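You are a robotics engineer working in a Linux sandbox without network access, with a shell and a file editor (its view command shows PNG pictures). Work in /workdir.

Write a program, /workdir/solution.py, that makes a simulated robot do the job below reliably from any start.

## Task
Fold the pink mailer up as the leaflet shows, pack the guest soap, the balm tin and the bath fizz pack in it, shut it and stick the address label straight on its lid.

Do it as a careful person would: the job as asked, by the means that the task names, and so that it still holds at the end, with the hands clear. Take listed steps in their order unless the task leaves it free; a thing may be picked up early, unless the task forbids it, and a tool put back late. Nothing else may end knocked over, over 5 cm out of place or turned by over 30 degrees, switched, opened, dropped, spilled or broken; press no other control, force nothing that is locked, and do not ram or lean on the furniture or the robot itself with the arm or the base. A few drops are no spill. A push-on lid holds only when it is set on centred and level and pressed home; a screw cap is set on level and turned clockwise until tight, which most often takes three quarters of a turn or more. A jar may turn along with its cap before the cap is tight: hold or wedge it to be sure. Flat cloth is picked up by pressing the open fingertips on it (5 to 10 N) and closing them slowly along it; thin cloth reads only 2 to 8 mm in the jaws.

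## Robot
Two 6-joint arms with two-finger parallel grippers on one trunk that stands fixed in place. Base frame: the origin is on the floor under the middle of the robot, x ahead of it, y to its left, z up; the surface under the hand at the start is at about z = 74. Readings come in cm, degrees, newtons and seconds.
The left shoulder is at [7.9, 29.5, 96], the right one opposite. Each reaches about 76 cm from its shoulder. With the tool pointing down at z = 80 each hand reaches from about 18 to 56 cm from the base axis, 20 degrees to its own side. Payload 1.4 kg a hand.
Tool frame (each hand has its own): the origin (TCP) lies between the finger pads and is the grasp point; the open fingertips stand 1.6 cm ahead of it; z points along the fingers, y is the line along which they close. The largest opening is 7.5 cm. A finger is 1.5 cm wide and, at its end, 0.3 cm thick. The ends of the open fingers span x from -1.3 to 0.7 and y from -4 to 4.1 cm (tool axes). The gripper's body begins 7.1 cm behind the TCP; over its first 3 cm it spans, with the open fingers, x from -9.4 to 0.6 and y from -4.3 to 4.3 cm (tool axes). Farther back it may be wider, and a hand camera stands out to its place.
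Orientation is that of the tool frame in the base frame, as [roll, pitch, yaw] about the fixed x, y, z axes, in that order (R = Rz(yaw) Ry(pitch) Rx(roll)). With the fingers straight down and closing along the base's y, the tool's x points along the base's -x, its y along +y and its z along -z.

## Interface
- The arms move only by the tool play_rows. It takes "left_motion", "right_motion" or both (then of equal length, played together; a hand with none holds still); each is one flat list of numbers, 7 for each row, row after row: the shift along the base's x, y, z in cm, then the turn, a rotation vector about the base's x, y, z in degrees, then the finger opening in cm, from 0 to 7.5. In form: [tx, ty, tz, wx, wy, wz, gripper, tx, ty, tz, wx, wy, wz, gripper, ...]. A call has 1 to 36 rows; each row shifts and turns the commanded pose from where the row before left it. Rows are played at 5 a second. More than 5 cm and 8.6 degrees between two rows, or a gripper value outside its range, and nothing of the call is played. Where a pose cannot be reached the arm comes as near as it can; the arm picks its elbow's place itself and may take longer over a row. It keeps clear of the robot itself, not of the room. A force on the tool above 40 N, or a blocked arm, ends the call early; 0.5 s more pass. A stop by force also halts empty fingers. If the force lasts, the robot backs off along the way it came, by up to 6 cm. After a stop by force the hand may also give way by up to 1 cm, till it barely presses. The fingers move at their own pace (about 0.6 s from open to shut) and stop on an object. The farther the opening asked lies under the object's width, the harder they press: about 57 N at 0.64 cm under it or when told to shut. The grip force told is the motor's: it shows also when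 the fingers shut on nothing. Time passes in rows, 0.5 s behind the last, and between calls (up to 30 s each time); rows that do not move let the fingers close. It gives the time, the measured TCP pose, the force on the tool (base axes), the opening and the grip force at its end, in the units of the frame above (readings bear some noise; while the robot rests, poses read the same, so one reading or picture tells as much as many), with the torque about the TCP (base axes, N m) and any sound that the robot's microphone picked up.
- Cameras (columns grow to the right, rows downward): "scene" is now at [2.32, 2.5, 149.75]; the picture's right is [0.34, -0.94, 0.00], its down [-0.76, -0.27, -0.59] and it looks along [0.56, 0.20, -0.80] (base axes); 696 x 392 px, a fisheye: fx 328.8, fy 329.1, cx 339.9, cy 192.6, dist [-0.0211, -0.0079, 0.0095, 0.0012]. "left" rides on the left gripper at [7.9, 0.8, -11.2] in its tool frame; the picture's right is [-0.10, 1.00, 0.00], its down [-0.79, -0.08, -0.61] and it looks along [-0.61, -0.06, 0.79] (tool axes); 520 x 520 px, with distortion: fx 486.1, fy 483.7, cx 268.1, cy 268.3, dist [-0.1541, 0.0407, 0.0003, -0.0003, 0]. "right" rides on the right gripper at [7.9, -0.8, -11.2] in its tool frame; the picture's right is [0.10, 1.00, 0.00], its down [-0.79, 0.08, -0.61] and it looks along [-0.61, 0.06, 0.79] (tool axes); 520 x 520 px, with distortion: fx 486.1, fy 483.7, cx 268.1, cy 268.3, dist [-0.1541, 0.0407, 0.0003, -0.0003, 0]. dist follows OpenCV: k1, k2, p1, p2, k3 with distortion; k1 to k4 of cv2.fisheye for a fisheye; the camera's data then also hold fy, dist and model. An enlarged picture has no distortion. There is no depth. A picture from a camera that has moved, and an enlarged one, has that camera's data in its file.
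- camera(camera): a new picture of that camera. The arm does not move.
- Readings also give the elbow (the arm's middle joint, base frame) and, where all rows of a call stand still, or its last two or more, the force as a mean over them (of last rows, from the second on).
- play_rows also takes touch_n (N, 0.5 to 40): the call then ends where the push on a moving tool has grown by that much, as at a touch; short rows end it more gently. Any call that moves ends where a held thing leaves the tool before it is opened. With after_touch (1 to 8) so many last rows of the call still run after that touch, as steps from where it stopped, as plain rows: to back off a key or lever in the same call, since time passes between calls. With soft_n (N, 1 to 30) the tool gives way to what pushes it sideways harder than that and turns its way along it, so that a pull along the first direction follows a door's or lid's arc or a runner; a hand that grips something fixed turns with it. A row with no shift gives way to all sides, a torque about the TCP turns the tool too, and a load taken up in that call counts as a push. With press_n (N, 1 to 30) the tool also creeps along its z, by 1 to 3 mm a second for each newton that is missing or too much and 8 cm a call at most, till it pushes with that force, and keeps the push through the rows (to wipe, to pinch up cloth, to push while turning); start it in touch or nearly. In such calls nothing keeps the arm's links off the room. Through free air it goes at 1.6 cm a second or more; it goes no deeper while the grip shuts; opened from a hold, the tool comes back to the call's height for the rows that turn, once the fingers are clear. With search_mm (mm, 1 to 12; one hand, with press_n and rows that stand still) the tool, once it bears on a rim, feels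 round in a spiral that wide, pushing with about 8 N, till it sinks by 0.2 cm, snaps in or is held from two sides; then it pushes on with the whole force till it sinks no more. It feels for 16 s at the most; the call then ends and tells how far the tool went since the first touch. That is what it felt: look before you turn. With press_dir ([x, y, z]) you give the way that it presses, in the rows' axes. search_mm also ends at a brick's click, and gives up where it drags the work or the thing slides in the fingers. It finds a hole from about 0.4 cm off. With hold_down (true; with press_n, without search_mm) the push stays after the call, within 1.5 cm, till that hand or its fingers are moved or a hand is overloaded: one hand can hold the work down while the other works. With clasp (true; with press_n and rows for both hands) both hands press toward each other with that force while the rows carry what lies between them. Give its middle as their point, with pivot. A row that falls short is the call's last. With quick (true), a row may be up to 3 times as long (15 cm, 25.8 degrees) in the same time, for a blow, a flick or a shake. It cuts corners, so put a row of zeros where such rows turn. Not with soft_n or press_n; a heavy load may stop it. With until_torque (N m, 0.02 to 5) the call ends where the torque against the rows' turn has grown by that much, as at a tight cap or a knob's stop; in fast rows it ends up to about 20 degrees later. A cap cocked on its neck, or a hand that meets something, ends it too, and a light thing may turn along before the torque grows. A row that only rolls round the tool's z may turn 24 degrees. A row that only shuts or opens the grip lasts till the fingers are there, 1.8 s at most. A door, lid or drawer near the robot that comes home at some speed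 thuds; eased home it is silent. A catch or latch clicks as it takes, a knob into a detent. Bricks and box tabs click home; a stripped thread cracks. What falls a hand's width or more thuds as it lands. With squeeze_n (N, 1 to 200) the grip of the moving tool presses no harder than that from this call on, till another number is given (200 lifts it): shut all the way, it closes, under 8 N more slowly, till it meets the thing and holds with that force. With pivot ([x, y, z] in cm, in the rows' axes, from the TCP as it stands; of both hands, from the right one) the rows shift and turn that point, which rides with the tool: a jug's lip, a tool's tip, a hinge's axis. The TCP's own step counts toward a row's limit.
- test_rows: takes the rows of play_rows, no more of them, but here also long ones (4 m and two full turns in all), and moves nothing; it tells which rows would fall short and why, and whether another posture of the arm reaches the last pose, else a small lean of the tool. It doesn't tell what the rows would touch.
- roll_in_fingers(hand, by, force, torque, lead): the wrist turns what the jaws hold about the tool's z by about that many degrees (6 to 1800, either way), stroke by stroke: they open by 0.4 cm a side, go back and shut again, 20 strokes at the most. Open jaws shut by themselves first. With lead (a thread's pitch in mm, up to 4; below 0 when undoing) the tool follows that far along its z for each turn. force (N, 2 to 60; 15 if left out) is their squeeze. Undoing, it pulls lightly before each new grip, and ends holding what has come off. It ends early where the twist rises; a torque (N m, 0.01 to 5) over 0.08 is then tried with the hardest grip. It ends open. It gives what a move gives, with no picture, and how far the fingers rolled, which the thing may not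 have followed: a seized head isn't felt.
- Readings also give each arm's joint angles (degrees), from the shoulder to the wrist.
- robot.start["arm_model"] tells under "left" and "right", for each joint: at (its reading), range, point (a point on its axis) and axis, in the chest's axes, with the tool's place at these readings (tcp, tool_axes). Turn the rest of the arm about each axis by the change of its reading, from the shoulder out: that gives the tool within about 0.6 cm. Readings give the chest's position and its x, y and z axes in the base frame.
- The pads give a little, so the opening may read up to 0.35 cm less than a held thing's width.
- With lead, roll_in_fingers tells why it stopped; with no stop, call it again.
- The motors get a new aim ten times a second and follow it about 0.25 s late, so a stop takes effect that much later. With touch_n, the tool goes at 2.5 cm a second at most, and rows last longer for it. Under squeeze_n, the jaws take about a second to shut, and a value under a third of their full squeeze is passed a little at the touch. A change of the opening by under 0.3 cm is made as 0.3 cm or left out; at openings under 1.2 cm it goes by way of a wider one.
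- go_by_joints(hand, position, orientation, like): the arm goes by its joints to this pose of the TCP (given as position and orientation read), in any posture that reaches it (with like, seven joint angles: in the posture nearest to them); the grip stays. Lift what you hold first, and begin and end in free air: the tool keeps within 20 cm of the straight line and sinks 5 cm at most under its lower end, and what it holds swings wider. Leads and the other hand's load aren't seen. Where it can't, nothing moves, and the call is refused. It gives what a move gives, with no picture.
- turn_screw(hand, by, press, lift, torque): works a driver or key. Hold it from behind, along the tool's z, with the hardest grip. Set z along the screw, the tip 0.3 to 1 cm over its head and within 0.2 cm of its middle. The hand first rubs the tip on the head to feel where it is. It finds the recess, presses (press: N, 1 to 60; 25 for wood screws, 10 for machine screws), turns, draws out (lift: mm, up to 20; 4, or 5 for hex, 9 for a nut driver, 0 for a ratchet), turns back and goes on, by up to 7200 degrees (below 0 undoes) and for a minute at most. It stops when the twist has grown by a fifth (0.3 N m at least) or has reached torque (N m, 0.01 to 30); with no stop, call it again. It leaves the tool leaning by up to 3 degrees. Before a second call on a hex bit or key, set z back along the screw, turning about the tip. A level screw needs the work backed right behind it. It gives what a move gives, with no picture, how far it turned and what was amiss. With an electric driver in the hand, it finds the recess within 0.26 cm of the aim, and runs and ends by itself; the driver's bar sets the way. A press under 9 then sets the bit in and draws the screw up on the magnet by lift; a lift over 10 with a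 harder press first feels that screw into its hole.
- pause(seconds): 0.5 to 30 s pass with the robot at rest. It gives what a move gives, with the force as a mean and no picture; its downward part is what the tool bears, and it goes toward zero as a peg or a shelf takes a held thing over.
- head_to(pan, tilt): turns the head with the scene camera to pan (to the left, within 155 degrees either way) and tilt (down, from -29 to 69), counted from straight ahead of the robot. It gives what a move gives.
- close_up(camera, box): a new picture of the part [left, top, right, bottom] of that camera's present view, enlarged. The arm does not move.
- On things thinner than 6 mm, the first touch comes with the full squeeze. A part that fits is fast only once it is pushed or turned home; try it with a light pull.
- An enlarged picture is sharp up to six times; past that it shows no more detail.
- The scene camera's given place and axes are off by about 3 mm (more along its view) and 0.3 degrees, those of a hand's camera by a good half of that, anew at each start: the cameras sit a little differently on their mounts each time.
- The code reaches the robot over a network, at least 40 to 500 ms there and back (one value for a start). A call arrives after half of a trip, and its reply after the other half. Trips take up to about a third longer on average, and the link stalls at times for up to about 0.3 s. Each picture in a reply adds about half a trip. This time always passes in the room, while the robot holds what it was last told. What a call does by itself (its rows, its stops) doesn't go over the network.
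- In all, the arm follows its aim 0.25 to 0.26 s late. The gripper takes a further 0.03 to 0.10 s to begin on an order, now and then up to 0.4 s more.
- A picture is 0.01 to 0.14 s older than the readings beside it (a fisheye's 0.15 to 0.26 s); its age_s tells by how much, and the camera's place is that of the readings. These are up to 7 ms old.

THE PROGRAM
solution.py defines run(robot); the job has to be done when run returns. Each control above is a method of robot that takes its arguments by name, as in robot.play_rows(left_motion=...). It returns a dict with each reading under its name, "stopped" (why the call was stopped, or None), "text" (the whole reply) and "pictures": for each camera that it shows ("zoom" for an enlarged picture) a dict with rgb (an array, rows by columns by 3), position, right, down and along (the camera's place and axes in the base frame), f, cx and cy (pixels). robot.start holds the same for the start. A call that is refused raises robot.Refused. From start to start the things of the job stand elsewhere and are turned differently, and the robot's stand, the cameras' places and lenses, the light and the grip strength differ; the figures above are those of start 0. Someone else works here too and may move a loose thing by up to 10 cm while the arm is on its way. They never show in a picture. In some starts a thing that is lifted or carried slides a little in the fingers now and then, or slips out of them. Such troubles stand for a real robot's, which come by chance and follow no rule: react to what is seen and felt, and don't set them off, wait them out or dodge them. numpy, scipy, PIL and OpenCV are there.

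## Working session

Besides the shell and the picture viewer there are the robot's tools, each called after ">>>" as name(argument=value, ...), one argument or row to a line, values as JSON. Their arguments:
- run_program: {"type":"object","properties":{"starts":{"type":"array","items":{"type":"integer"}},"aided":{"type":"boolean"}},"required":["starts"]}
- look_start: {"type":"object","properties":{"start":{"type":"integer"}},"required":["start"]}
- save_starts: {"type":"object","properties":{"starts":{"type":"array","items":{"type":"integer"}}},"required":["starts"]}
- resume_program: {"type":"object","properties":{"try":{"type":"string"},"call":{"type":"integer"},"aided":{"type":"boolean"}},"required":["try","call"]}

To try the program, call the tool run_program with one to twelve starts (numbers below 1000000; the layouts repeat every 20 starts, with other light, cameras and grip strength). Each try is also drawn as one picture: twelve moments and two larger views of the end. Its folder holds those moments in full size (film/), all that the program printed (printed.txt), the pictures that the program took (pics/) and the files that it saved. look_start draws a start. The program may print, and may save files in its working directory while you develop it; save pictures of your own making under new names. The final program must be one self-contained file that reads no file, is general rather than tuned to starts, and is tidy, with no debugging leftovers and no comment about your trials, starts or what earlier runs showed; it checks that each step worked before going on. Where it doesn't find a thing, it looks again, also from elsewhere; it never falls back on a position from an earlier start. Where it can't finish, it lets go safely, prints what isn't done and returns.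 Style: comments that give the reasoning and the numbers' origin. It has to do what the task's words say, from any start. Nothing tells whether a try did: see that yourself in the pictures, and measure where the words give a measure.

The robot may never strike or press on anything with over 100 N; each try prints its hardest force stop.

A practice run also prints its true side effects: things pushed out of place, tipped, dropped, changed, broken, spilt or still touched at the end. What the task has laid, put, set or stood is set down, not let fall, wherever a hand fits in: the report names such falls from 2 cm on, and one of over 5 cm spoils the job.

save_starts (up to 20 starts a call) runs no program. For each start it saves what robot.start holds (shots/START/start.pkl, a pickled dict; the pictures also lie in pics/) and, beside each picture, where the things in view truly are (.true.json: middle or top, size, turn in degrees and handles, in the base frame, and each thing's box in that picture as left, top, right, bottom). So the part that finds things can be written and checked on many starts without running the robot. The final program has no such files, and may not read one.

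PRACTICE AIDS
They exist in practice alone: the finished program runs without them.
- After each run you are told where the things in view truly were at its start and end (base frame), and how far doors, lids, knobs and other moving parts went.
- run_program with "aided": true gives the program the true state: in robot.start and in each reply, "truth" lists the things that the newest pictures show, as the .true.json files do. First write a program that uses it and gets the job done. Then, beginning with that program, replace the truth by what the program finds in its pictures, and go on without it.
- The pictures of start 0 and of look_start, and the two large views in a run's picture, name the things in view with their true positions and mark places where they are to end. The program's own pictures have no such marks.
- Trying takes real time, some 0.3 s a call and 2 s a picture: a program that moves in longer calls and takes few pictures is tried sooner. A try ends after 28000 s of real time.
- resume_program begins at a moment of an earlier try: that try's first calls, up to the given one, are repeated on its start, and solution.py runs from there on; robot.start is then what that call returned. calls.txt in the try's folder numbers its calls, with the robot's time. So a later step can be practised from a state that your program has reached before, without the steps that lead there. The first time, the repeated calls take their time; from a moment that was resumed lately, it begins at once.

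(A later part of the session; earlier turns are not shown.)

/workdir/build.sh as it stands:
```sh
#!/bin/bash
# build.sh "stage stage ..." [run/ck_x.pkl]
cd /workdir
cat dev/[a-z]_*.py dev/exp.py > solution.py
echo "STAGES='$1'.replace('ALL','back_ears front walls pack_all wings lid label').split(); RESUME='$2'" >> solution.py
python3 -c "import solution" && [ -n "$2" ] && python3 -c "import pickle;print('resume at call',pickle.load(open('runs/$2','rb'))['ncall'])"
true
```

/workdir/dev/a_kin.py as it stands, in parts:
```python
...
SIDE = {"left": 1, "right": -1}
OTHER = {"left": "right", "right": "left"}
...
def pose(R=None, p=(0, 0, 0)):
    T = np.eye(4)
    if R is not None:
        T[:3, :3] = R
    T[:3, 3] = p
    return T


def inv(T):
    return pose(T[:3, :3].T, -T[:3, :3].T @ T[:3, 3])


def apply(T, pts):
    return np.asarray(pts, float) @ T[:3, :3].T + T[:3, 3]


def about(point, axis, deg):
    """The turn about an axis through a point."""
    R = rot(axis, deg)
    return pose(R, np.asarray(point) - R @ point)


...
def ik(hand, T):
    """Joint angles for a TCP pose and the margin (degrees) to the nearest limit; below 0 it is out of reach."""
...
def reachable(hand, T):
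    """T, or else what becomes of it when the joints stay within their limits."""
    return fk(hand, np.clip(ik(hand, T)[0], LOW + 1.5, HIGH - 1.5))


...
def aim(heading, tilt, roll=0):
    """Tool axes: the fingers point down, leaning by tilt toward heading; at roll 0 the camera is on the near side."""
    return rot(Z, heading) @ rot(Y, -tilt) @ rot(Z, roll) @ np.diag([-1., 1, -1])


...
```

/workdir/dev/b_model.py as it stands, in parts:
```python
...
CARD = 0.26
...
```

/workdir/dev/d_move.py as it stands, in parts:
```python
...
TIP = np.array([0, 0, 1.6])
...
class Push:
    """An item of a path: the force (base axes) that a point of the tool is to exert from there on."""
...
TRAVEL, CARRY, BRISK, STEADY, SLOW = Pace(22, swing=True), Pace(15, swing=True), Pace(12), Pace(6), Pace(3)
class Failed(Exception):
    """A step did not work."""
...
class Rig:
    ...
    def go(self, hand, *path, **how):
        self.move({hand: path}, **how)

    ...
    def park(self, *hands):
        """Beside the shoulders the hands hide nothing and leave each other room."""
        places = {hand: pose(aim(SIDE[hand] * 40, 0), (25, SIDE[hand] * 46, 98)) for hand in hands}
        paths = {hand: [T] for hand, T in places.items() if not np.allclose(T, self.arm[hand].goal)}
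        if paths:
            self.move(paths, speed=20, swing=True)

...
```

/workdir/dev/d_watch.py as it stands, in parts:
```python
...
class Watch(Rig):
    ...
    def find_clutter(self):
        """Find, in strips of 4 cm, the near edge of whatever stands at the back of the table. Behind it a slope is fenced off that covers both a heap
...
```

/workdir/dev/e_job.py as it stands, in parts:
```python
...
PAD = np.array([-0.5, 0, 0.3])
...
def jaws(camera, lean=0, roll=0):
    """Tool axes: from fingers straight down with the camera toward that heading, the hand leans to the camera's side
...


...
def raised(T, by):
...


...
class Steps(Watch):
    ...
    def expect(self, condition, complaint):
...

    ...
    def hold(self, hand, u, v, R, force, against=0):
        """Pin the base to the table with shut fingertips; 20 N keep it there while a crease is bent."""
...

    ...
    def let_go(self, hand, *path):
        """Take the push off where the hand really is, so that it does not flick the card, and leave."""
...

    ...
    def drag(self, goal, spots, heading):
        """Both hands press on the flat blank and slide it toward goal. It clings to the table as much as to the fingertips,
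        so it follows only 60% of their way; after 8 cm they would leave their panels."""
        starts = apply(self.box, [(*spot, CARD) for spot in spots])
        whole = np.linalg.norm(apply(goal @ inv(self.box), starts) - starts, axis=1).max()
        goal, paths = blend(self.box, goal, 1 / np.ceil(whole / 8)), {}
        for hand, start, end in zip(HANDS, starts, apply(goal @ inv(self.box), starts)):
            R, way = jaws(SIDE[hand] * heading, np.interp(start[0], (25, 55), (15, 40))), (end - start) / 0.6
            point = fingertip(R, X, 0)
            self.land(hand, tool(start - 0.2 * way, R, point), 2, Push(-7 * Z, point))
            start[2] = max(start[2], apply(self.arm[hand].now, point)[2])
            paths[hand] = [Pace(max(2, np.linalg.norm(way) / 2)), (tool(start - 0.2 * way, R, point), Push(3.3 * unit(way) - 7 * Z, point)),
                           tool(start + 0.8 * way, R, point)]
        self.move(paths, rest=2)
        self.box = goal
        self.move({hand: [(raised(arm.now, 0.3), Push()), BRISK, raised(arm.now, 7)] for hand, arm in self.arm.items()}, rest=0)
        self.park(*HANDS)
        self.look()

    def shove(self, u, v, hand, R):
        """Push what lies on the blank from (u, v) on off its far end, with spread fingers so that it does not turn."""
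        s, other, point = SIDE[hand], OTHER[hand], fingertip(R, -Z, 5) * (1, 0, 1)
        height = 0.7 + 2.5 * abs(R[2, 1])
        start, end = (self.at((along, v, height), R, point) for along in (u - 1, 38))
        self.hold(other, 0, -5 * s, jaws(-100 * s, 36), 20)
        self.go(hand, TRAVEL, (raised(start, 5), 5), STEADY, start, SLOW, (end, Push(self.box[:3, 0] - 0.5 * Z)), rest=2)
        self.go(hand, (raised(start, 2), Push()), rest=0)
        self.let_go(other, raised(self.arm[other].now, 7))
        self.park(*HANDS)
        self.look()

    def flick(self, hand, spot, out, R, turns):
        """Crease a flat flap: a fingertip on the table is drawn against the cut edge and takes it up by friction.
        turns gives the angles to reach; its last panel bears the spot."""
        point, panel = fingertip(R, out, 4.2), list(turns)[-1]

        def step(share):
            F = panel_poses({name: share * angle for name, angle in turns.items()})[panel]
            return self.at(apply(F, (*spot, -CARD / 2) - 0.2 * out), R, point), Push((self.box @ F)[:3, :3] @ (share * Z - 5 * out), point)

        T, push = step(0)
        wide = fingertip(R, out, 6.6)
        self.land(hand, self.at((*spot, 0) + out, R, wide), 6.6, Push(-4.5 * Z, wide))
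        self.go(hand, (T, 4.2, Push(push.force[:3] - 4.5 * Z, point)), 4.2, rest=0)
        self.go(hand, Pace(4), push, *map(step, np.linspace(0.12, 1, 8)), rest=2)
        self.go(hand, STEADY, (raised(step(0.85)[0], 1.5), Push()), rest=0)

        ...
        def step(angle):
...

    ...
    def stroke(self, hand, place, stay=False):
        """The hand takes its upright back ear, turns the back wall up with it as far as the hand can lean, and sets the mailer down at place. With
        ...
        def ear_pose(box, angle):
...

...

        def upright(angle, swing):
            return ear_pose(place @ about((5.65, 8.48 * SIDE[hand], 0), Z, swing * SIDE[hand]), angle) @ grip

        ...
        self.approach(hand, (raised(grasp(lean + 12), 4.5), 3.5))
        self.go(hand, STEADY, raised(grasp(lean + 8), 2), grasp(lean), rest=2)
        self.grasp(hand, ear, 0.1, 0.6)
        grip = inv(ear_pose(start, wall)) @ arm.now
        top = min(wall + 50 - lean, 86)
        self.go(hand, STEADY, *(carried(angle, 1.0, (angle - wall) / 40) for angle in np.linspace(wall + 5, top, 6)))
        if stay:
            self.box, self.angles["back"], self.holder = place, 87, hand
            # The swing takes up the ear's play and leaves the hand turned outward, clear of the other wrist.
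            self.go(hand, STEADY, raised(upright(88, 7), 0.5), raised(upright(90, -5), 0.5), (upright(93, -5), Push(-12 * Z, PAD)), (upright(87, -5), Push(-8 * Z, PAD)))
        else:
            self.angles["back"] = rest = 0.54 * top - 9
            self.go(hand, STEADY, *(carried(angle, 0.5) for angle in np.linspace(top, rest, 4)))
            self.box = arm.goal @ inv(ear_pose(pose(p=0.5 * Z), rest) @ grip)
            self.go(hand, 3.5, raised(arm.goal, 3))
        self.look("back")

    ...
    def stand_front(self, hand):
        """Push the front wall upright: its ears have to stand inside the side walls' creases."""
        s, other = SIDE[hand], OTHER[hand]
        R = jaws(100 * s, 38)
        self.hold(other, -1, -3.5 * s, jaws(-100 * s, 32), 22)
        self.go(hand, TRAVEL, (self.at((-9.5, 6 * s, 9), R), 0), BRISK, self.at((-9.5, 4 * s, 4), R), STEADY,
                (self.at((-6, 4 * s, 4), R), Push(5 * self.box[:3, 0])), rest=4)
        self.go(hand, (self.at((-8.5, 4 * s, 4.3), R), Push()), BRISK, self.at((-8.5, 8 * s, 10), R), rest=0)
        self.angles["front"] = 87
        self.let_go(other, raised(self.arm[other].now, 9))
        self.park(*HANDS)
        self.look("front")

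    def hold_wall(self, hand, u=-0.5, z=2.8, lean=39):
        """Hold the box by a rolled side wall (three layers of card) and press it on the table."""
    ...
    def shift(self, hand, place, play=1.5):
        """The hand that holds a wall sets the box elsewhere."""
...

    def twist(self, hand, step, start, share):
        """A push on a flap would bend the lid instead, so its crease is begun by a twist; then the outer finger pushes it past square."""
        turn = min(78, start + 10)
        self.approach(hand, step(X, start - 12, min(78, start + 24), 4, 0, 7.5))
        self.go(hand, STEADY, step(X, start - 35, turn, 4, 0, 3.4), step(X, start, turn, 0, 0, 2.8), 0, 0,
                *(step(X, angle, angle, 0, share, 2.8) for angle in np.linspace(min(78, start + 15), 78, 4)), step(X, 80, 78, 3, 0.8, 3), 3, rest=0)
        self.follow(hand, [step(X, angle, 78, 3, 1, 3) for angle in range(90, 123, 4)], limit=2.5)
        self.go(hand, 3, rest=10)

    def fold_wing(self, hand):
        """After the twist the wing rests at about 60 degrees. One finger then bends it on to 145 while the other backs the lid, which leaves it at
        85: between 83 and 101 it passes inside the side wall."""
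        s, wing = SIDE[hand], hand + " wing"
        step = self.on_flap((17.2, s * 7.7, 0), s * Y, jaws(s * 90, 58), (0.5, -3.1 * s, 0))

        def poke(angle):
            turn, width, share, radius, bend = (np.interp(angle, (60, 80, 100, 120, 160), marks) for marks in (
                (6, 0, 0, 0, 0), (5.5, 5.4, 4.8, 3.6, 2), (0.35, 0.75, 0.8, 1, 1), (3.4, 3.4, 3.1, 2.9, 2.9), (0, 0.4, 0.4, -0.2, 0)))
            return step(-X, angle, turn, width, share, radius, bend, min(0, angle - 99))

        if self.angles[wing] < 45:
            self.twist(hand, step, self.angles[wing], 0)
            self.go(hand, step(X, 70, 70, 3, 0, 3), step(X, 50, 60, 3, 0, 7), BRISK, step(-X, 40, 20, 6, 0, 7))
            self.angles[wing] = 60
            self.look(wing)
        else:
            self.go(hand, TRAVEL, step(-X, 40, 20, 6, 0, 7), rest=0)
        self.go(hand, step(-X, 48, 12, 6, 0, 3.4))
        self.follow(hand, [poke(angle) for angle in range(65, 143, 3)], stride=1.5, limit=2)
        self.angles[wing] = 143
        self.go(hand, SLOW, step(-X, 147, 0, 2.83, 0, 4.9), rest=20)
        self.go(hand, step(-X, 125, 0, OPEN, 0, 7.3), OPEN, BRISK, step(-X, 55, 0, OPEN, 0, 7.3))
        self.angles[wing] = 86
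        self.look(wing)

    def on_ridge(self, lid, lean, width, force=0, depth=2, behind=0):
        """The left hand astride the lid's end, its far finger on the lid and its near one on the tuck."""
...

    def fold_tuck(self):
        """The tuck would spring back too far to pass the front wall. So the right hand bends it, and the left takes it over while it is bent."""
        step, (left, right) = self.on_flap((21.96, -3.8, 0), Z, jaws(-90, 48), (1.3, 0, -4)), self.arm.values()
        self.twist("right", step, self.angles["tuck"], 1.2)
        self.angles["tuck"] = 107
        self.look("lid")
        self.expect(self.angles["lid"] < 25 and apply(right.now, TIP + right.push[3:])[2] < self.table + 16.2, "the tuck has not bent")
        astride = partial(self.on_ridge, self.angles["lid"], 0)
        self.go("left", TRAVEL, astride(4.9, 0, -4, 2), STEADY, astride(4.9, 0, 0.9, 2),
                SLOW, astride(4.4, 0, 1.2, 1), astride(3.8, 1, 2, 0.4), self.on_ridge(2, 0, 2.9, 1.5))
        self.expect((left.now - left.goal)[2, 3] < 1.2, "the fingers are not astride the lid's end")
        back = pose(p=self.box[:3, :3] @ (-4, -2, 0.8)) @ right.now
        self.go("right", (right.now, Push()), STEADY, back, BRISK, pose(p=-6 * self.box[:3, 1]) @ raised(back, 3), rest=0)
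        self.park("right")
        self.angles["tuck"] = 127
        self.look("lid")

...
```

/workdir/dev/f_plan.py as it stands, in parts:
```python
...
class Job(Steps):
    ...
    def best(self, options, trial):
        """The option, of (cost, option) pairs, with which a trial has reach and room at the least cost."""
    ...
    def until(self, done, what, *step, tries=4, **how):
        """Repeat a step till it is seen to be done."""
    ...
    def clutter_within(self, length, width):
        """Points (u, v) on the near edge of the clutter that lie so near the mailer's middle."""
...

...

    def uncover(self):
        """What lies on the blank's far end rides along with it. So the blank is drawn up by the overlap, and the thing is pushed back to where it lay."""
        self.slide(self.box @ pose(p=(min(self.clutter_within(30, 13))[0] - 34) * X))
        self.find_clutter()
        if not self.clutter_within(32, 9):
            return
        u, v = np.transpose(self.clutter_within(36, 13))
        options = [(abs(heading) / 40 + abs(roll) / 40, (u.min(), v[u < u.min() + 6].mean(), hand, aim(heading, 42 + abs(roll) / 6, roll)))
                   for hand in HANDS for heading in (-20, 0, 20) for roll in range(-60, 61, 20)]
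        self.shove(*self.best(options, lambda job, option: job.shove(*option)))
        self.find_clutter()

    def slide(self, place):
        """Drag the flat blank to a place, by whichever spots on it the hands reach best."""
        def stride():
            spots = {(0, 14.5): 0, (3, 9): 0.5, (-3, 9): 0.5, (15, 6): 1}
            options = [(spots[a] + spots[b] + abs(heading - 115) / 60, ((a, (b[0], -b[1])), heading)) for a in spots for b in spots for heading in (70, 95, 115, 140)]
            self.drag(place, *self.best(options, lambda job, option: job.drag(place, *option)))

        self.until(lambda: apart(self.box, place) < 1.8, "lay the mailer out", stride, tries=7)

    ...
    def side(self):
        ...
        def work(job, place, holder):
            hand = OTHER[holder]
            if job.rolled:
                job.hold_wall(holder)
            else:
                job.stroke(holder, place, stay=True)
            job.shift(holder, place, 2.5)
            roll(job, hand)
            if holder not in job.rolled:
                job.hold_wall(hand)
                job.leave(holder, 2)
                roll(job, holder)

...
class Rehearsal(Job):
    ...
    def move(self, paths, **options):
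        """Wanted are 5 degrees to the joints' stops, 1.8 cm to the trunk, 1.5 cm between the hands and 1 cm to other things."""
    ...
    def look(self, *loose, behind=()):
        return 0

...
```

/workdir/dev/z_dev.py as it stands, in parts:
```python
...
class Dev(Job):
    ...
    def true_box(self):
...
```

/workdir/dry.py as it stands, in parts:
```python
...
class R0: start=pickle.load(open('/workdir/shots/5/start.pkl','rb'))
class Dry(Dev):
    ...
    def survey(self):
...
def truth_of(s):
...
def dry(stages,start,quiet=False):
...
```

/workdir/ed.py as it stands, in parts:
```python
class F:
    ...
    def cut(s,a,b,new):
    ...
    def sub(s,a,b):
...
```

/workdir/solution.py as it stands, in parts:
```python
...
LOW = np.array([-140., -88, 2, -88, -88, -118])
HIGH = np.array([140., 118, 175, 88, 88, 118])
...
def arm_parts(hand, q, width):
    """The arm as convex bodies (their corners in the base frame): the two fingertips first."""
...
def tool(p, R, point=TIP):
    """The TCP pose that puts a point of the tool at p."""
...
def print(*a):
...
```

View /workdir/pics/m.png

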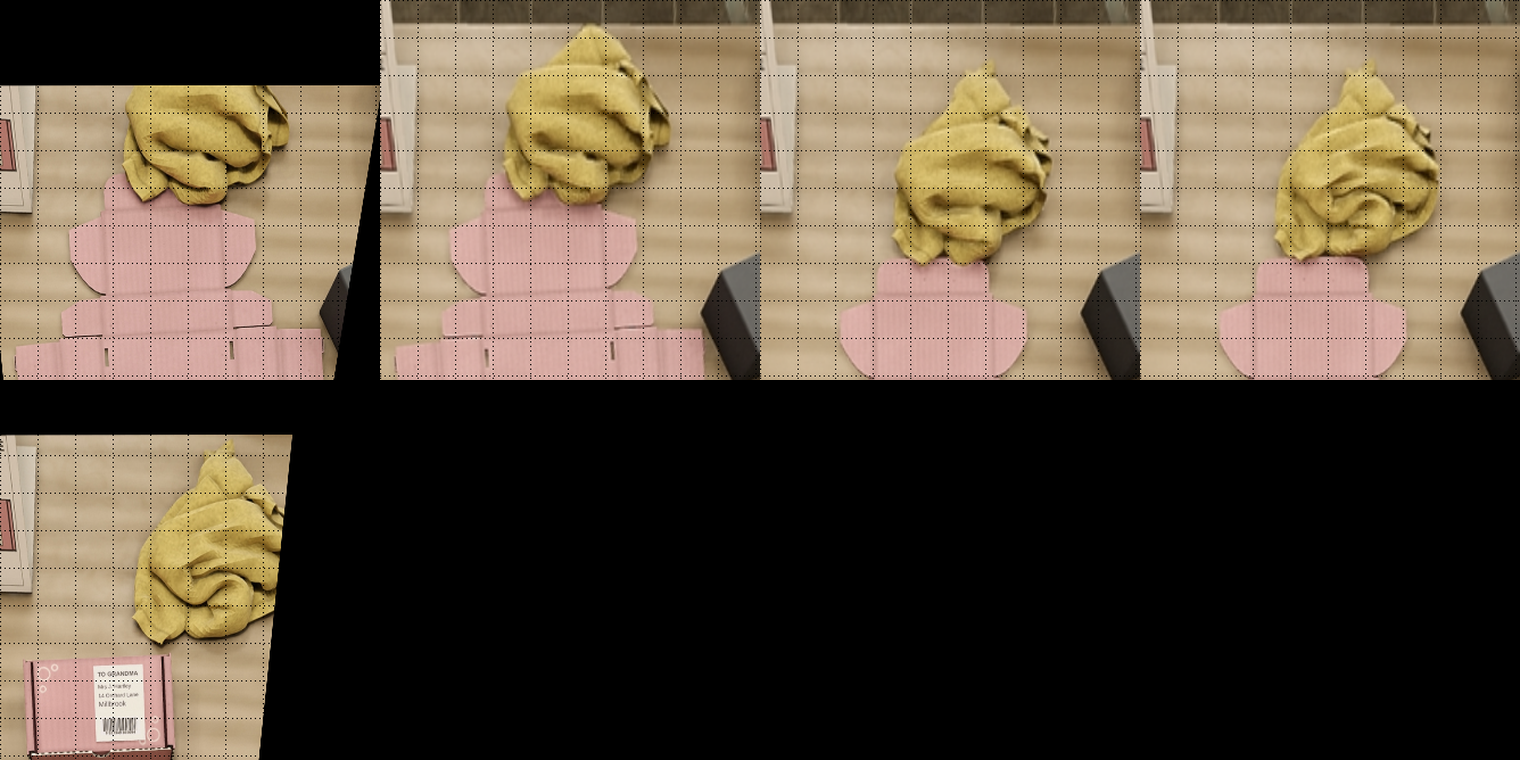

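```bash
cd /workdir && grep -n "def aim" -A8 dev/a_kin.py; grep -n "def ik" -A32 dev/a_kin.py; grep -n "def apart" -A5 dev/*.py; python3 - <<'E'
from solution import *
for x in (68,70,72,74,75,76):
    out=[]
    for tilt in range(40,81,5):
        R=aim(17,tilt,0); T=tool((x,-9,74.8),R); q,m=ik('right',T)
        low=min(p[:,2].min() for p in arm_parts('right',q,2)[2:])
        out.append(f'{tilt}:{m:.0f}/{low-74:.1f}')
    print(x,*out)
print(aim(17,60,0).round(2))
E
```

```text
131:def aim(heading, tilt, roll=0):
132-    """Tool axes: the fingers point down, leaning by tilt toward heading; at roll 0 the camera is on the near side."""
133-    return rot(Z, heading) @ rot(Y, -tilt) @ rot(Z, roll) @ np.diag([-1., 1, -1])
134-
135-
136-def jacobian(hand, q, point):
137-    """Shift (m) of a point of the tool and the tool's turn, for each radian of each joint."""
138-    T1, T2, T3, T4, T = links(hand, q)
139-    axes = [Z, T1[:3, 1], T2[:3, 1], T3[:3, 1], T3[:3, 2], T4[:3, 2]]
93:def ik(hand, T):
94-    """Joint angles for a TCP pose and the margin (degrees) to the nearest limit; below 0 it is out of reach."""
95-    R = T[:3, :3]
96-    w = T[:3, 3] - R @ TCP_FROM_WRIST - (6, 30 * SIDE[hand], 96)
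97-    q1 = np.degrees(np.arctan2(w[1], w[0]))
98-    M = rot(Z, -q1) @ R @ TOOL_HOME.T
99-    pitch = np.arctan2(-M[2, 0], M[0, 0])
100-    if pitch < -np.pi / 2:
101-        pitch += 2 * np.pi
102-    q5 = np.degrees(np.arcsin(np.clip(M[1, 0], -1, 1)))
103-    q6 = np.degrees(np.arctan2(-M[1, 2], M[1, 1]))
104-    r, h = np.hypot(w[0], w[1]) - 2 - WRIST * np.cos(pitch), w[2] + WRIST * np.sin(pitch)
105-    d = np.hypot(r, h)
106-    bend = np.degrees(np.arccos(np.clip((d * d - UPPER ** 2 - FORE ** 2) / (2 * UPPER * FORE), -1, 1)))
107-    q2 = np.degrees(np.arctan2(r, h) - np.arccos(np.clip((d * d + UPPER ** 2 - FORE ** 2) / (2 * UPPER * d), -1, 1)))
108-    q3 = bend + FORE_BEND
109-    q = np.array([q1, q2, q3, np.degrees(pitch) - q2 - q3 + 90, q5, q6])
110-    return q, min((q - LOW).min(), (HIGH - q).min(), 5 * (UPPER + FORE - 0.5 - d))
111-
112-
113-def reachable(hand, T):
114-    """T, or else what becomes of it when the joints stay within their limits."""
115-    return fk(hand, np.clip(ik(hand, T)[0], LOW + 1.5, HIGH - 1.5))
116-
117-
118-def read_pose(hand, reply):
119-    return pose(Rot.from_euler("xyz", reply[hand + "_orientation"], degrees=True).as_matrix(), reply[hand + "_position"])
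120-
121-
122-def between(A, B):
123-    """The shift and the turn, in the base's axes, that lead from A to B."""
124-    return np.r_[B[:3, 3] - A[:3, 3], rotvec(B[:3, :3] @ A[:3, :3].T)]
125-
dev/c_see.py:45:def apart(A, B):
dev/c_see.py-46-    """How far two places differ: cm of shift, with three degrees of turn counted as one."""
dev/c_see.py-47-    return np.linalg.norm(between(A, B) / (1, 1, 1, 3, 3, 3))
dev/c_see.py-48-
dev/c_see.py-49-
dev/c_see.py-50-def within(frame, place, length, width):
```

```bash
cd /workdir && cat > /tmp/r.py <<'E'
import sys; sys.path.insert(0,'/workdir')
from solution import *
for x in (68,70,72,74,75,76):
    out=[]
    for tilt in range(40,81,5):
        R=aim(17,tilt,0); T=tool((x,-9,74.8),R); q,m=ik('right',T)
        low=min(p[:,2].min() for p in arm_parts('right',q,2)[2:])
        out.append(f'{tilt}:{m:.0f}/{low-74:.1f}')
    print(x,*out)
print(aim(17,60,0).round(2), LOW, HIGH)
for roll in (60,90,120,150,180):
  for x in (72,75):
    out=[]
    for tilt in range(40,81,5):
        R=aim(17,tilt,roll); T=tool((x,-9,74.8),R); q,m=ik('right',T)
        low=min(p[:,2].min() for p in arm_parts('right',q,0)[2:])
        out.append(f'{tilt}:{m:.0f}/{low-74:.1f}')
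    print(roll,x,*out)
E
python3 /tmp/r.py
```

```text
(no output)
```

```bash
cd /workdir && grep -n "print" solution.py | grep -v "#dev" | head; sed -n 1,128p dev/z_dev.py | cut -c1-200
```

```text
1744:            print(f"Mishap while trying to {what}: {why}.")
1767:                print(f"The {hand} hand was held up on its way back: {why}.")
1795:                print(f"Mishap while looking around: {why}.")
2086:        print("The mailer is folded, packed, shut and labelled.")
2088:        print(f"Stopped: {why}. Not done: {', '.join(what for what, _ in stages)}.")
2092:            print(f"The hands could not be cleared: {trouble}.")
2096:np.set_printoptions(precision=2, suppress=True, linewidth=220)
2097:_print = print; DEBUG = os.environ.get('DBG')
2098:def print(*a):
2099:    with open('log.txt', 'a') as f: _print(*a, file=f)


import pickle, os, time, json, copy
np.set_printoptions(precision=2, suppress=True, linewidth=220)
_print = print; DEBUG = os.environ.get('DBG')
def print(*a):
    with open('log.txt', 'a') as f: _print(*a, file=f)
SHORT = {'front wall': 'F', 'back wall': 'B', 'lid': 'Lid', 'left outer wall': 'Lo', 'left wall top': 'Lt', 'left inner wall': 'Li', 'right outer wall': 'Ro', 'right wall top': 'Rt', 'right inner wall
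         'left front ear': 'LFe', 'left back ear': 'LBe', 'right front ear': 'RFe', 'right back ear': 'RBe', 'left lid wing': 'Lw', 'right lid wing': 'Rw'}
KNOWN = ('stops so far', 'time', 'left_', 'right_', 'chest', 'head', 'right joints', 'left joints', 'taken')
STUFF=[np.array([(x,y,z) for x,y in((27,-30),(38,-25),(62,-25),(62,-55),(27,-55)) for z in(74,81.5)]), block((28,66),(23,52),(74,77.2))]
gaps=lambda a,b: Fences(b).gaps(a)
def pname(n): return n[12:].replace(' wall', '').replace('lid wing', 'wing').replace(' flap', '')
JOB = [None]
def record(kind, view, **d):
    j = JOB[0]
    if j is None: return
    jpg = cv2.imencode('.jpg', view.rgb.astype(np.uint8)[..., ::-1], [cv2.IMWRITE_JPEG_QUALITY, 96, cv2.IMWRITE_JPEG_SAMPLING_FACTOR, cv2.IMWRITE_JPEG_SAMPLING_FACTOR_444])[1]
    with open('seen.pkl', 'ab') as f: pickle.dump(d | dict(kind=kind, n=j.ncall, stage=j.stage, jpg=jpg, view={k: v for k, v in view.__dict__.items() if k != 'rgb'}, truth=j.truth, box=j.box, angles=d
_init, _match = Likeness.__init__, match_thing
def _rec_init(self, view, wood, hiding): record('look', view, wood=wood, hiding=hiding); _init(self, view, wood, hiding)
Likeness.__init__ = _rec_init
def match_thing(view, wood, name, guess, *a, **k):
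    r = _match(view, wood, name, guess, *a, **k); record('thing', view, wood=wood, name=name, guess=guess, a=a, k=k, result=r); return r
class Dev(Job):
    ncall = 0; truth = {}; verbose = False; t = 0
    def call(self, name, **kw):
        r = Job.call(self, name, **kw)
        self.last = {k: v for k, v in r.items() if 'gripper' in k} or getattr(self, 'last', {}); self.ncall += 1; self.t = r.get('time', self.t)
        if r.get('truth'): self.truth = self.truth | {t['name']: t | {'at': self.ncall} for t in r['truth']}
        extra = [l for l in r['text'].split('\n') if not l.startswith(KNOWN) and 'of its own' not in l]
        if extra: print('   !!', self.ncall, extra)
        if name in ('close_up', 'camera'):
            with open('truths.jsonl', 'a') as f: f.write(json.dumps([self.ncall, sorted(os.listdir('pics'))[-1], r.get('truth')]) + '\n')
        if name == 'play_rows':
            with open('arms.pkl', 'ab') as f: pickle.dump((self.ncall, {h: dict(a.__dict__) for h, a in self.arm.items()}, getattr(self, 'box', None), {k: v for k, v in self.__dict__.items() if k in (
            moved = [h for h in HANDS if h + '_motion' in kw]
            if self.verbose == 'own': self.call('camera', camera=moved[0])
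            if self.verbose == 'other': self.call('camera', camera=OTHER[moved[0]])
            if self.verbose == 'zoom': self.zoom(apply(self.arm[moved[0]].now, TIP), 12)
            if self.verbose: self.show(moved)
        return r
    worst = {}
    def dev_check(self, hands):
        P = {h: arm_parts(h, a.q, a.grip) for h, a in self.arm.items()}
        def note(k, g):
            if g.min() < self.worst.get(k, (99,))[0]: self.worst[k] = (round(float(g.min()), 1), [int(i) for i in np.unravel_index(g.argmin(), g.shape)], self.ncall + 1)
        note('hands', gaps(P['left'], P['right']))
        C = {h: arm_parts(h, ik(h, hands[h][1] if h in hands else a.sent)[0], a.grip) for h, a in self.arm.items()}
        note('cmd hands', gaps(C['left'], C['right']))
        for h in hands:
            q = self.arm[h].q
            note('cmd trunk', gaps(C[h], TRUNK)[:, 0])
            note('trunk', gaps(P[h], TRUNK)[:, 0]); note('table', np.array([p[:, 2].min() - 74 + 9 * (k < 4) for k, p in enumerate(P[h])]))
            if self.box is not None: note('card', gaps(P[h], list(panel_bodies(self.box, self.angles).values())) + 9 * (np.arange(len(P[h])) < 2)[:, None])
            note('stuff', gaps(P[h], list(self.things.values()) or TRUNK))
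            note('joint', np.minimum(q - LOW, HIGH - q))
    def show(self, hands=(), tag=''):
        s = f'{self.ncall} {tag}'
        for h in hands:
            a = self.arm[h]; Bi = inv(self.box)
            P = TIP + a.push[3:]; p = apply(Bi @ a.now, P)
            s += f' {h[0]}{p.round(1)} e{(p - apply(Bi @ a.goal, P)).round(1)} r{(self.box[:3, :3].T @ between(a.goal, a.now)[3:]).round().astype(int)} f{(self.box[:3, :3].T @ a.load()).round(1)} w{a.
        m = self.truth.get('pink mailer'); b = ''
        if m: b += f" box{apply(inv(self.box), m['centre']).round(1)} {m['yaw'] + 90 - yaw_of(self.box):.0f}/{m['tilt']}"
        b += ' ' + ' '.join(f"{SHORT.get(n[12:], n[12:])}{'=' if t.get('at') == self.ncall else '~'}{t['now']:.0f}" for n, t in sorted(self.truth.items()) if abs(t.get('now', 0)) > 2.5)
        t = self.truth.get('address label')
        if t and t['at'] == self.ncall and t['centre'][2] != 81.5: b += f" label{t['centre']} {t['yaw'] + 90}/{t['tilt']} {t['foot_top_z']}"
        for n in GIFTS:
            t = self.truth.get(n); p = t and apply(inv(self.true_box()), t['centre'])
            if t and t['at'] == self.ncall and (abs(p[1]) < 9 or p[2] > 3) and not self.angles['left wing'] > 9: b += f" {n.split()[1]}{p.round(1)}/{t['tilt']}"
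        if tag or b != getattr(self, 'shown', ''): s += b
        self.shown = b
        print(' '.join(s.split()))
    def true_box(self):
        m = self.truth['pink mailer']; return level(*m['centre'][:2], self.table, m['yaw'] + 90)
    def look(self, *loose, **k):
        self.loose = loose; far = Job.look(self, *loose, **k)
        if 'pink mailer' in self.truth:
            e = between(self.true_box(), self.box)[[0, 1, 5]]; self.e0 = getattr(self, 'e0', e)
            bad = [f"{k}:{t['now']:.0f}>{self.angles[k]:.0f}" for n, t in self.truth.items() if (k := pname(n)) in PANELS and t['at'] == self.ncall and abs(t['now'] - self.angles[k]) > (5 if k in loos
            if bad or np.linalg.norm((e - self.e0) / (1, 1, 4)) > .55: print('   SEE', self.ncall, (e - self.e0).round(1), *bad)
            self.show(tag='@ ' + sorted(os.listdir('pics'))[-1][:3])
        else: print(self.ncall, '@', sorted(os.listdir('pics'))[-1][:3], f'box{self.box[:2, 3].round(1)} {yaw_of(self.box):.0f}', *(f"{''.join(w[0] for w in k.title().split())}={self.angles[k]:.0f}" f
        return far
    def seen_at(self, hand, name, expected):
        T = Job.seen_at(self, hand, name, expected); print('   confirm', self.ncall, name.split()[1], T if T is None else between(expected, T)[[0, 1, 2, 5]].round(1)); return T
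    def snap(self, tag='', radius=19):
        self.zoom(apply(self.box, (2, 0, 4)), radius); self.show(tag='@' + tag + ' ' + sorted(os.listdir('pics'))[-1][:3])
    def save(self, tag):
        pickle.dump({k: v for k, v in self.__dict__.items() if k not in ('robot', 'arm', 'scene')} | {'_arm': {h: a.__dict__ for h, a in self.arm.items()}, '_scene': self.scene.__dict__}, open(f'ck_{t
        print(f'== {tag} done: call {self.ncall} t {self.t}'); self.worst.clear()
    def load(self, f):
        d = pickle.load(open(f, 'rb'))
        for h, a in d.pop('_arm').items(): self.arm[h].__dict__.update(a); self.arm[h].push = np.r_[self.arm[h].push, 0, 0, 0][:6]
        self.scene = View.__new__(View); self.scene.__dict__.update(d.pop('_scene'))
        self.__dict__.update(d)
        if hasattr(self.arm['left'], 'give'):
            from types import SimpleNamespace as NS
            c = pickle.load(open('/workdir/cal.pkl', 'rb'))[int(re.search(r'start(\d+)', f)[1])]
            for a in self.arm.values(): del a.give
            D = self.adjust(c['blank'], NS(**c['above'], view=NS(T=c['above']['T'])), [(self.arm[h], q, w, o, NS(**s)) for h, q, w, o, s in c['sights']]) @ inv(c['blank'])
            self.box = D @ self.box; self.places = {k: D @ T for k, T in self.places.items()}; self.__dict__.pop('e0', 0)
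            for h, a in self.arm.items(): a.q = ik(h, a.now)[0]

def run(robot):
    j = JOB[0] = Dev(robot)
    if RESUME: j.load('/workdir/runs/' + RESUME)
    try:
        for st in STAGES:
            name, *args = st.split(':'); j.stage = st
            globals()[name](j, *args) if name.startswith('x_') else getattr(j, name)(*args)
            j.save(st.replace(':', '_'))
    except Exception:
        import traceback; L = traceback.format_exc().splitlines(); print(L[-1], *[l.split()[-1] for l in L if l.startswith('  File')][1:])
        j.snap('fail')
    robot.head_to(pan=150, tilt=0)

VS = {}
def V(value, lo, hi):
    import sys; f = sys._getframe(1)
    return VS.setdefault((f.f_code.co_name, f.f_lineno, f.f_lasti), [value, lo, hi])[0]

def _load(self):
    lag = ik(self.hand, self.sent)[0] - self.q_read - self.bias - self.friction * self.way
    J = jacobian(self.hand, self.q_read, TIP + self.push[3:])[:3].T
    return np.linalg.lstsq(J / (STIFFNESS * self.friction)[:, None], lag / self.friction, rcond=None)[0]
Arm.load = _load
```

```bash
cd /workdir && tail -20 log.txt; rm log.txt
```

```text
 [-0.87  0.   -0.5 ]]
68 40:4/2.3 45:13/2.1 50:22/0.8 55:30/-0.6 60:37/-1.9 65:43/-3.3 70:46/-4.6 75:37/-5.9 80:28/-7.1
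70 40:-6/2.3 45:4/2.1 50:13/0.8 55:21/-0.6 60:28/-1.9 65:33/-3.3 70:38/-4.6 75:41/-5.9 80:32/-7.1
72 40:-15/2.3 45:-6/2.1 50:3/0.8 55:11/-0.6 60:18/-1.9 65:24/-3.3 70:28/-4.6 75:31/-5.9 80:33/-7.1
74 40:-25/2.2 45:-15/2.1 50:-6/0.8 55:2/-0.6 60:9/-1.9 65:15/-3.3 70:19/-4.6 75:22/-5.9 80:24/-7.1
75 40:-30/2.2 45:-20/2.1 50:-11/0.9 55:-3/-0.6 60:4/-1.9 65:10/-3.3 70:14/-4.6 75:17/-5.9 80:19/-7.1
76 40:-34/2.2 45:-25/2.1 50:-16/0.9 55:-8/-0.5 60:-1/-1.9 65:5/-3.3 70:10/-4.6 75:13/-5.9 80:14/-7.1
[[-0.48 -0.29  0.83]
 [-0.15  0.96  0.25]
 [-0.87  0.   -0.5 ]] [-140.  -88.    2.  -88.  -88. -118.] [140. 118. 175.  88.  88. 118.]
60 72 40:-8/2.1 45:1/1.9 50:9/1.7 55:16/1.5 60:22/1.0 65:26/-0.2 70:29/-1.4 75:31/-2.6 80:30/-3.8
60 75 40:-22/2.1 45:-13/2.0 50:-5/1.7 55:2/1.5 60:8/1.0 65:12/-0.2 70:15/-1.4 75:17/-2.6 80:17/-3.8
90 72 40:0/2.3 45:8/2.1 50:15/1.9 55:21/1.7 60:25/1.3 65:28/0.5 70:30/-0.4 75:29/-1.2 80:28/-2.0
90 75 40:-14/2.3 45:-6/2.1 50:1/1.9 55:7/1.7 60:12/1.3 65:15/0.5 70:16/-0.4 75:17/-1.2 80:15/-2.0
120 72 40:2/1.4 45:1/0.7 50:1/-0.4 55:1/-1.5 60:1/-2.6 65:0/-3.6 70:-0/-4.6 75:-1/-5.6 80:-1/-6.5
120 75 40:-5/1.4 45:1/0.7 50:0/-0.4 55:0/-1.5 60:-0/-2.6 65:-0/-3.6 70:-1/-4.6 75:-1/-5.6 80:-1/-6.5
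150 72 40:-30/-0.0 45:-30/-1.1 50:-30/-2.2 55:-30/-3.2 60:-30/-4.4 65:-31/-5.5 70:-31/-6.6 75:-31/-7.6 80:-31/-8.6
150 75 40:-30/-0.0 45:-30/-1.1 50:-31/-2.2 55:-31/-3.2 60:-31/-4.4 65:-31/-5.5 70:-31/-6.6 75:-31/-7.6 80:-32/-8.6
180 72 40:-61/-0.2 45:-61/-1.3 50:-61/-2.3 55:-62/-3.4 60:-62/-4.4 65:-62/-5.4 70:-62/-6.3 75:-62/-7.2 80:-62/-8.1
180 75 40:-62/-0.2 45:-62/-1.3 50:-62/-2.3 55:-62/-3.4 60:-62/-4.4 65:-62/-5.4 70:-62/-6.3 75:-62/-7.2 80:-62/-8.1
```

```bash
cd /workdir && cat ed.py && PYTHONPATH=. python3 - <<'E'
from ed import F
e=F('e_')
e.sub('''        """Both hands press on the flat blank and slide it toward goal. It clings to the table as much as to the fingertips,
        so it follows only 60% of their way; after 8 cm they would leave their panels."""
        starts = apply(self.box, [(*spot, CARD) for spot in spots])''','''        """The hands press on spots ({hand: (u, v)}) of the flat blank and slide it toward goal. It clings to the table as much as to the
        fingertips, so it follows only 60% of their way; after 8 cm they would leave their panels."""
        starts = apply(self.box, [(*spot, CARD) for spot in spots.values()])''')
e.sub('zip(HANDS, starts, apply(goal','zip(spots, starts, apply(goal')
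e.sub('''        self.move({hand: [(raised(arm.now, 0.3), Push()), BRISK, raised(arm.now, 7)] for hand, arm in self.arm.items()}, rest=0)
        self.park(*HANDS)''','''        self.move({hand: [(raised(self.arm[hand].now, 0.3), Push()), BRISK, raised(self.arm[hand].now, 7)] for hand in spots}, rest=0)
        self.park(*spots)''')
e.cut('    def shove(self','    def flick(self','')
e.sub('''    def twist(self, hand, step, start, share):
        """A push on a flap would bend the lid instead, so its crease is begun by a twist; then the outer finger pushes it past square."""''','''    def twist(self, hand, step, start, share, limit):
        """A push on a flap would bend the lid instead, so its crease is begun by a twist; then the outer finger pushes it past square."""''')
e.sub('''for angle in range(90, 123, 4)], limit=2.5)
        self.go(hand, 3, rest=10)''','''for angle in range(90, 123, 4)], limit=limit)''')
e.sub('''            self.twist(hand, step, self.angles[wing], 0)
''','''            self.twist(hand, step, self.angles[wing], 0, 2.5)
            self.go(hand, 3, rest=10)
''')
e.cut('''        self.twist("right", step, self.angles["tuck"], 1.2)''','''        self.angles["tuck"] = 127''','''
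        def draw_back():
            back = pose(p=self.box[:3, :3] @ (-4, -2, 0.8)) @ right.now
            self.go("right", (right.now, Push()), STEADY, reachable("right", back), BRISK, reachable("right", pose(p=-6 * self.box[:3, 1]) @ raised(back, 3)), rest=0)
            self.park("right")

        self.twist("right", step, self.angles["tuck"], 1.2, 1.8)
        # The crease goes on yielding, and past 125 degrees the finger would slide off the tuck: ease the push.
        self.go("right", step(X, 122, 78, 3, 1.12, 3))
        self.angles["tuck"] = 107
        self.look("lid")
        if self.angles["lid"] > 25 or not 13 < apply(right.now, TIP + right.push[3:])[2] - self.table < 16.2:
            draw_back()
            raise Failed("the tuck is not held bent")
        astride = partial(self.on_ridge, self.angles["lid"], 0)
        self.go("left", TRAVEL, astride(4.9, 0, -4, 2), STEADY, astride(4.9, 0, 0.9, 2),
                SLOW, astride(4.4, 0, 1.2, 1), astride(3.8, 1, 2, 0.4), self.on_ridge(2, 0, 2.9, 1.5))
        self.expect((left.now - left.goal)[2, 3] < 1.2 and left.width < 3.4, "the fingers are not astride the lid's end")
        draw_back()
''')
e.sub("self.hold(other, -1, -3.5 * s, jaws(-100 * s, 32), 22)","self.hold(other, -1, -3.5 * s, jaws(-100 * s, 32), 20)")
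e.sub('''        def upright(angle, swing):
            return ear_pose(place @ about((5.65, 8.48 * SIDE[hand], 0), Z, swing * SIDE[hand]), angle) @ grip''','''        def upright(angle, swing, beyond=0):
            return ear_pose(place @ pose(p=beyond * X) @ about((5.65, 8.48 * SIDE[hand], 0), Z, swing * SIDE[hand]), angle) @ grip''')
e.cut('''            # The swing takes up the ear's play''','''        else:
            self.angles["back"] = rest''','''            # The ear is a hinge, so a mailer that is carried forward trails askew: going beyond the place and back squares it again.
            # The swing takes up the ear's play and leaves the hand turned outward, clear of the other wrist.
            beyond = np.clip(0.4 * (inv(start) @ place)[0, 3], 0, 3)
            self.go(hand, STEADY, raised(upright(88, 7, beyond), 0.5), raised(upright(90, -5), 0.5),
                    (upright(93, -5), Push(-12 * Z, PAD)), (upright(87, -5), Push(-8 * Z, PAD)))
''')
f=F('f_')
f.cut('''    def uncover(self):''','''    def slide(self''','''    def uncover(self):
        """What lies on the blank's far end would ride along with it. So one hand pins it to the table behind the tuck, and the other draws the
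        blank out, by the overlap and 6 cm more for a cloth's stretch."""
        u, v = np.transpose(self.clutter_within(30, 13))
        goal = self.box @ pose(p=(u.min() - 33) * X)

        def work(job, option):
            hand, R, heading = option
            job.hold(hand, 29.2, v.mean(), R, 7)
            job.until(lambda: (inv(goal) @ job.box)[0, 3] < 1.5, "draw the mailer out", job.drag, goal, {OTHER[hand]: (0, 0)}, heading, hands=[OTHER[hand]], tries=6)
            job.let_go(hand, raised(job.arm[hand].now, 8))
            job.park(hand)

        options = [(abs(heading - 95) / 60 + tilt / 100, (hand, aim(-17 * SIDE[hand], tilt, -90 * SIDE[hand]), heading))
                   for hand in HANDS for tilt in range(42, 64, 4) for heading in (70, 95, 115)]
        work(self, self.best(options, work))
        self.find_clutter()

''')
f.sub("((a, (b[0], -b[1])), heading)) for a in spots for b in spots for heading in (70, 95, 115, 140)]","""({"left": a, "right": (b[0], -b[1])}, heading))
                       for a in spots for b in spots for heading in (70, 95, 115, 140)]""")
f.sub('''                job.hold_wall(holder)
            else:
                job.stroke(holder, place, stay=True)
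            job.shift(holder, place, 2.5)
''','''                job.hold_wall(holder)
                job.shift(holder, place, 2.5)
            else:
                job.stroke(holder, place, stay=True)
''')
E
./build.sh "prepare x_v ALL"; DBG=1 timeout 550 ./D "back_ears" 2
```

```text
class F:
    def __init__(s,p): s.p=p if '/' in p or p.endswith('.py') else __import__('glob').glob(f'/workdir/dev/{p}*.py')[0]; s.s=open(s.p).read()
    def cut(s,a,b,new):
        i=s.s.index(a); k=s.s.index(b,i+1) if b else len(s.s); s.s=s.s[:i]+new+s.s[k:]; return s.save()
    def sub(s,a,b):
        assert a in s.s, a; s.s=s.s.replace(a,b); return s.save()
    def save(s): open(s.p,'w').write(s.s); return s
2: File "<string>", line 1714, in bestValueError: operands could not be broadcast together with shapes (0,) (17,1,706) 
```

```bash
cd /workdir && cat dry.py | cut -c1-220; DBG=1 python3 dry.py back_ears 2 2>&1 | tail -30 | cut -c1-200
```

```text
"""dry.py "stages" [x y yaw ...] : reach and clearances without the simulator"""
import sys,glob
src=''.join(open(f).read() for f in sorted(glob.glob('/workdir/dev/[a-z]_*.py'))+['/workdir/dev/exp.py'])
exec(src)
print=_print
class R0: start=pickle.load(open('/workdir/shots/5/start.pkl','rb'))
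class Dry(Dev):
    dry=True
    def call(self,name,**kw):
        self.ncall+=1; self.clicks+=1
        if name=='play_rows': self.t+=.7+len(kw.get('left_motion',kw.get('right_motion')))/35
        for a in self.arm.values(): a.q_read=a.q; a.width=6.7 if a.grip==0 and a.push[2]<-10 else a.grip
        return {'stopped':None,'text':''}
    def snap(self,*a,**k): pass
    def expect(self,*a): pass
    def is_shut(self): return self.angles["lid"]>83
    def look(self,*a,**k): return 0
    def find(self,name): return self.places[name]
    def seen_at(self,hand,name,expected): return expected
    def grasp(self,hand,what,a,b,**k): self.go(hand,a)
    def survey(self):
        for name in BODIES:
            t=self.truth[name]; self.note(name,level(*t['centre'][:2],81.5 if name==LABEL else 74.8,t['yaw']+90*('soap' in name or name==LABEL)))
        a,b=(self.places[n][:3,3] for n in ('guest soap','bath fizz pack'))
        self.things['board']=apply(level(*(a+b)[:2]/2,74,np.degrees(np.arctan2(*(a-b)[1::-1]))),BOARD)
        if self.start==2: self.things|={f'clutter {k}':np.array([(x+back,y+left,74+up) for back,up in ((0,0),(0,2),(3,7),(16,27),(20,0)) for left in (0,4)]) for k,(x,y) in enumerate(((68.5,-4),(68,-8),(69,-12),(71,-16)))
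        if os.path.exists(f:=f'/workdir/shots/{self.start%20}/survey.pkl'): d=pickle.load(open(f,'rb')); self.things,self.places=d['things'],d['places']
    def labelled(self): self.nl=getattr(self,"nl",0)+1; return self.nl>1
    def zoom(self,*a): pass
    def find_clutter(self):
        self.nf=getattr(self,'nf',0)+1; self.things={k:b+(X*(5.5*(-1)**self.nf) if k.startswith('clutter') and -20<b[0,1]<2 else 0) for k,b in self.things.items()}
    def overview(self,*a): pass
    def show(self,*a,**k): pass
def truth_of(s):
    out={}
    for f in glob.glob(f'/workdir/shots/{s}/pics/*.true.json'):
        d=json.load(open(f)); out|={t['name']:t for t in (d if isinstance(d,list) else d.get('things',d))}
    out.setdefault('address label',{'centre':[38,-46,81.5],'yaw':-80}); return out
ALL="survey back_ears front walls pack_all wings lid label"
def dry(stages,start,quiet=False):
    j=Dry(R0); j.park(*HANDS); j.truth=truth_of(start); j.box=j.true_box(); j.start=start; stages=stages.replace('ALL',ALL)
    if CK: j.load('/workdir/runs/'+CK)
    j.worst.clear(); out=[]
    for st in stages.split():
        name,*args=st.split(':'); j.stage=st
        try: globals()[name](j,*args) if name.startswith('x_') else getattr(j,name)(*args)
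        except Failed as e: out.append(f'{st} FAILED {e}'); break
        out.append(f'{st} t={j.t:.0f} '+' '.join(f'{k}={v[0]}{v[1]}@{v[2]}' for k,v in j.worst.items() if v[0]<{'joint':10,'cmd hands':2,'hands':2.5,'table':2,'card':1,'stuff':2}.get(k,4.5))); j.worst.clear()
    print(start,'\n   '.join(out[-1:] if quiet else out))
CK=None
if __name__=='__main__':
    if sys.argv[-1].endswith('.pkl'): CK=sys.argv.pop()
    for k in sys.argv[2:] or [11]: dry(sys.argv[1],int(k),len(sys.argv)>3)
Traceback (most recent call last):
  File "/workdir/dry.py", line 53, in <module>
    for k in sys.argv[2:] or [11]: dry(sys.argv[1],int(k),len(sys.argv)>3)
                                   ~~~^^^^^^^^^^^^^^^^^^^^^^^^^^^^^^^^^^^^
  File "/workdir/dry.py", line 46, in dry
    try: globals()[name](j,*args) if name.startswith('x_') else getattr(j,name)(*args)
                                                                ~~~~~~~~~~~~~~~^^^^^^^
  File "<string>", line 1850, in back_ears
  File "<string>", line 1752, in until
  File "<string>", line 1741, in attempt
  File "<string>", line 1844, in back_ear
  File "<string>", line 1841, in lay_out
  File "<string>", line 1736, in site
  File "<string>", line 1714, in best
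  File "<string>", line 1729, in trial
  File "<string>", line 1838, in work
  File "<string>", line 1231, in fold_back_ear
  File "<string>", line 1144, in hold
  File "<string>", line 1138, in land
  File "<string>", line 997, in approach
  File "<string>", line 854, in go
  File "<string>", line 2044, in move
  File "<string>", line 288, in gaps
ValueError: operands could not be broadcast together with shapes (0,) (17,1,706) 
```

```bash
cd /workdir && sed -n 30,58p dev/b_shape.py; cat dev/[a-z]_*.py | sed -n 2044p; python3 - <<'E'
exec(open('/workdir/dry.py').read().split("if __name__")[0])
j=Dry(R0); j.park(*HANDS); j.truth=truth_of(2); j.box=j.true_box(); j.start=2; j.stage='x'
j.survey(); print(list(j.things))
E
```

```text
def _directions(n=700):
    """Directions spread evenly over the sphere, and the six axes."""
    z, turn = np.linspace(-1, 1, n), np.arange(n) * np.pi * (3 - np.sqrt(5))
    return np.r_[np.c_[np.sqrt(1 - z * z) * np.cos(turn), np.sqrt(1 - z * z) * np.sin(turn), z], np.eye(3), -np.eye(3)].T


DIRECTIONS = _directions()


class Fences:
    """Convex bodies to keep clear of."""

    def __init__(self, bodies):
        self.low = np.array([(body @ DIRECTIONS).min(0) for body in bodies], np.float32)

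    def gaps(self, bodies):
        """The gap from each of these bodies to each fence: the widest slab that fits between the two."""
        high = np.array([(body @ DIRECTIONS).max(0) for body in bodies], np.float32)
        return (self.low - high[:, None]).max(-1)


def panel_bodies(box, angles):
    return {name: apply(box @ T, [(u, v, z) for u, v in PANELS[name][3] for z in (-CARD / 2, CARD / 2)]) for name, T in panel_poses(angles).items()}


# The plate that bears the arms and the two shoulder posts, as seen from the head.
TRUNK = [block((-10, 15.5), (-36, 36), (60, 85)), drum((6, 30, 85), (6, 30, 101), 4.5), drum((6, -30, 85), (6, -30, 101), 4.5)]
        for name, gap in zip(self.things, things.gaps(map(self.rooted, card)).min(0)):
['guest soap', 'bath fizz pack', 'balm tin', 'feeder', 'board', 'clutter 0', 'clutter 8', 'clutter 16', 'clutter 40', 'clutter 48', 'clutter 56', 'clutter 64', 'clutter 72', 'clutter 80', 'clutter 104', 'clutter 112', 'clutter 120', 'clutter 128', 'clutter 136', 'clutter 144', 'clutter 152', 'clutter 160', 'clutter 168', 'clutter 176', 'clutter 184', 'clutter 192']
```

```bash
cd /workdir && sed -i 's/X\*(5.5\*(-1)\*\*self.nf)/-X*1.5/' dry.py; DBG=1 python3 dry.py "survey back_ears" 2 2>&1 | tail -30 | cut -c1-250; DBG=1 timeout 450 ./D ALL 18 6
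```

```text
   best back_ears 37.5 ['right', [0.8, 0.3, -0.5], 95] {'feeder:hold': 2.1, 'clutter:hold': 12.4, 'table:hold': 0.2, 'feeder:drag': 2.1, 'clutter:drag': 12.4, 'hands:drag': 3.0, 'clutter:work': 4.8}
2 survey t=3 
   back_ears t=166 hands=-2.2[4, 12]@6 cmd hands=-2.0[4, 12]@5 table=-0.0[6]@14 card=-0.3[6, 4]@14 stuff=-4.0[3, 11]@3
18: best back_ears 1.8 [(32.0, -8.0, 0), None] {} best front 1.8 [(38.0, -8.0, 0), right] {} best front 1.8 [(38.0, -8.0, 0), right] {} best walls 2.4 [(45.0, -6.0, -10), right] {} best wings 1.9 [(48.0, 3.0, 0), None] {reach:fold_tuck: 0.0}
6: best back_ears 3.7 [(26.0, 6.0, 0), None] {clutter:stroke: 1.4} best back_ears 1.0 [{left: (15, 6), right: (0, -14.5)}, 115] {} best back_ears 3.1 [(26.0, 6.0, 0), None] {clutter:stroke: 1.4} best front 3.5 [(36.0, 8.0, 0), right] {trunk:fold_front: 1.6} best front 4.9 [(36.0, 8.0, 0), right] {board:park: 0.6, clutter:park: 0.8, trunk:fold_front: 1.6} best front 2.6 [(36.0, 8.0, 0), right] {trunk:fold_front: 1.6} best front 1.0 [(36.0, 8.0, 0), right] {} best front 1.0 [(36.0, 0.0, 0), left] {} best walls 1.7 [(43.0, 6.0, 0), left] {feeder:roll_over: 0.0} best pack_all 1.3 [180, 0, 0] {bath:take_gift: 0.7} best pack_all 2.1 [0, 0, -16] {} best wings 2.1 [(46.0, 1.0, 10), None] {reach:draw_back: 0.1} best label 5.1 [(-4.1, 1.1, -135), 72, 33, 20] {clutter:swivel: 0.3, clutter:park: 0.3, clutter:take_label: 0.3, feeder:take_label: 0.4, reach:take_label: 0.1, clutter:hover: 0.3, clutter:stick_label: 0.3, clutter:press: 0.3}
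```

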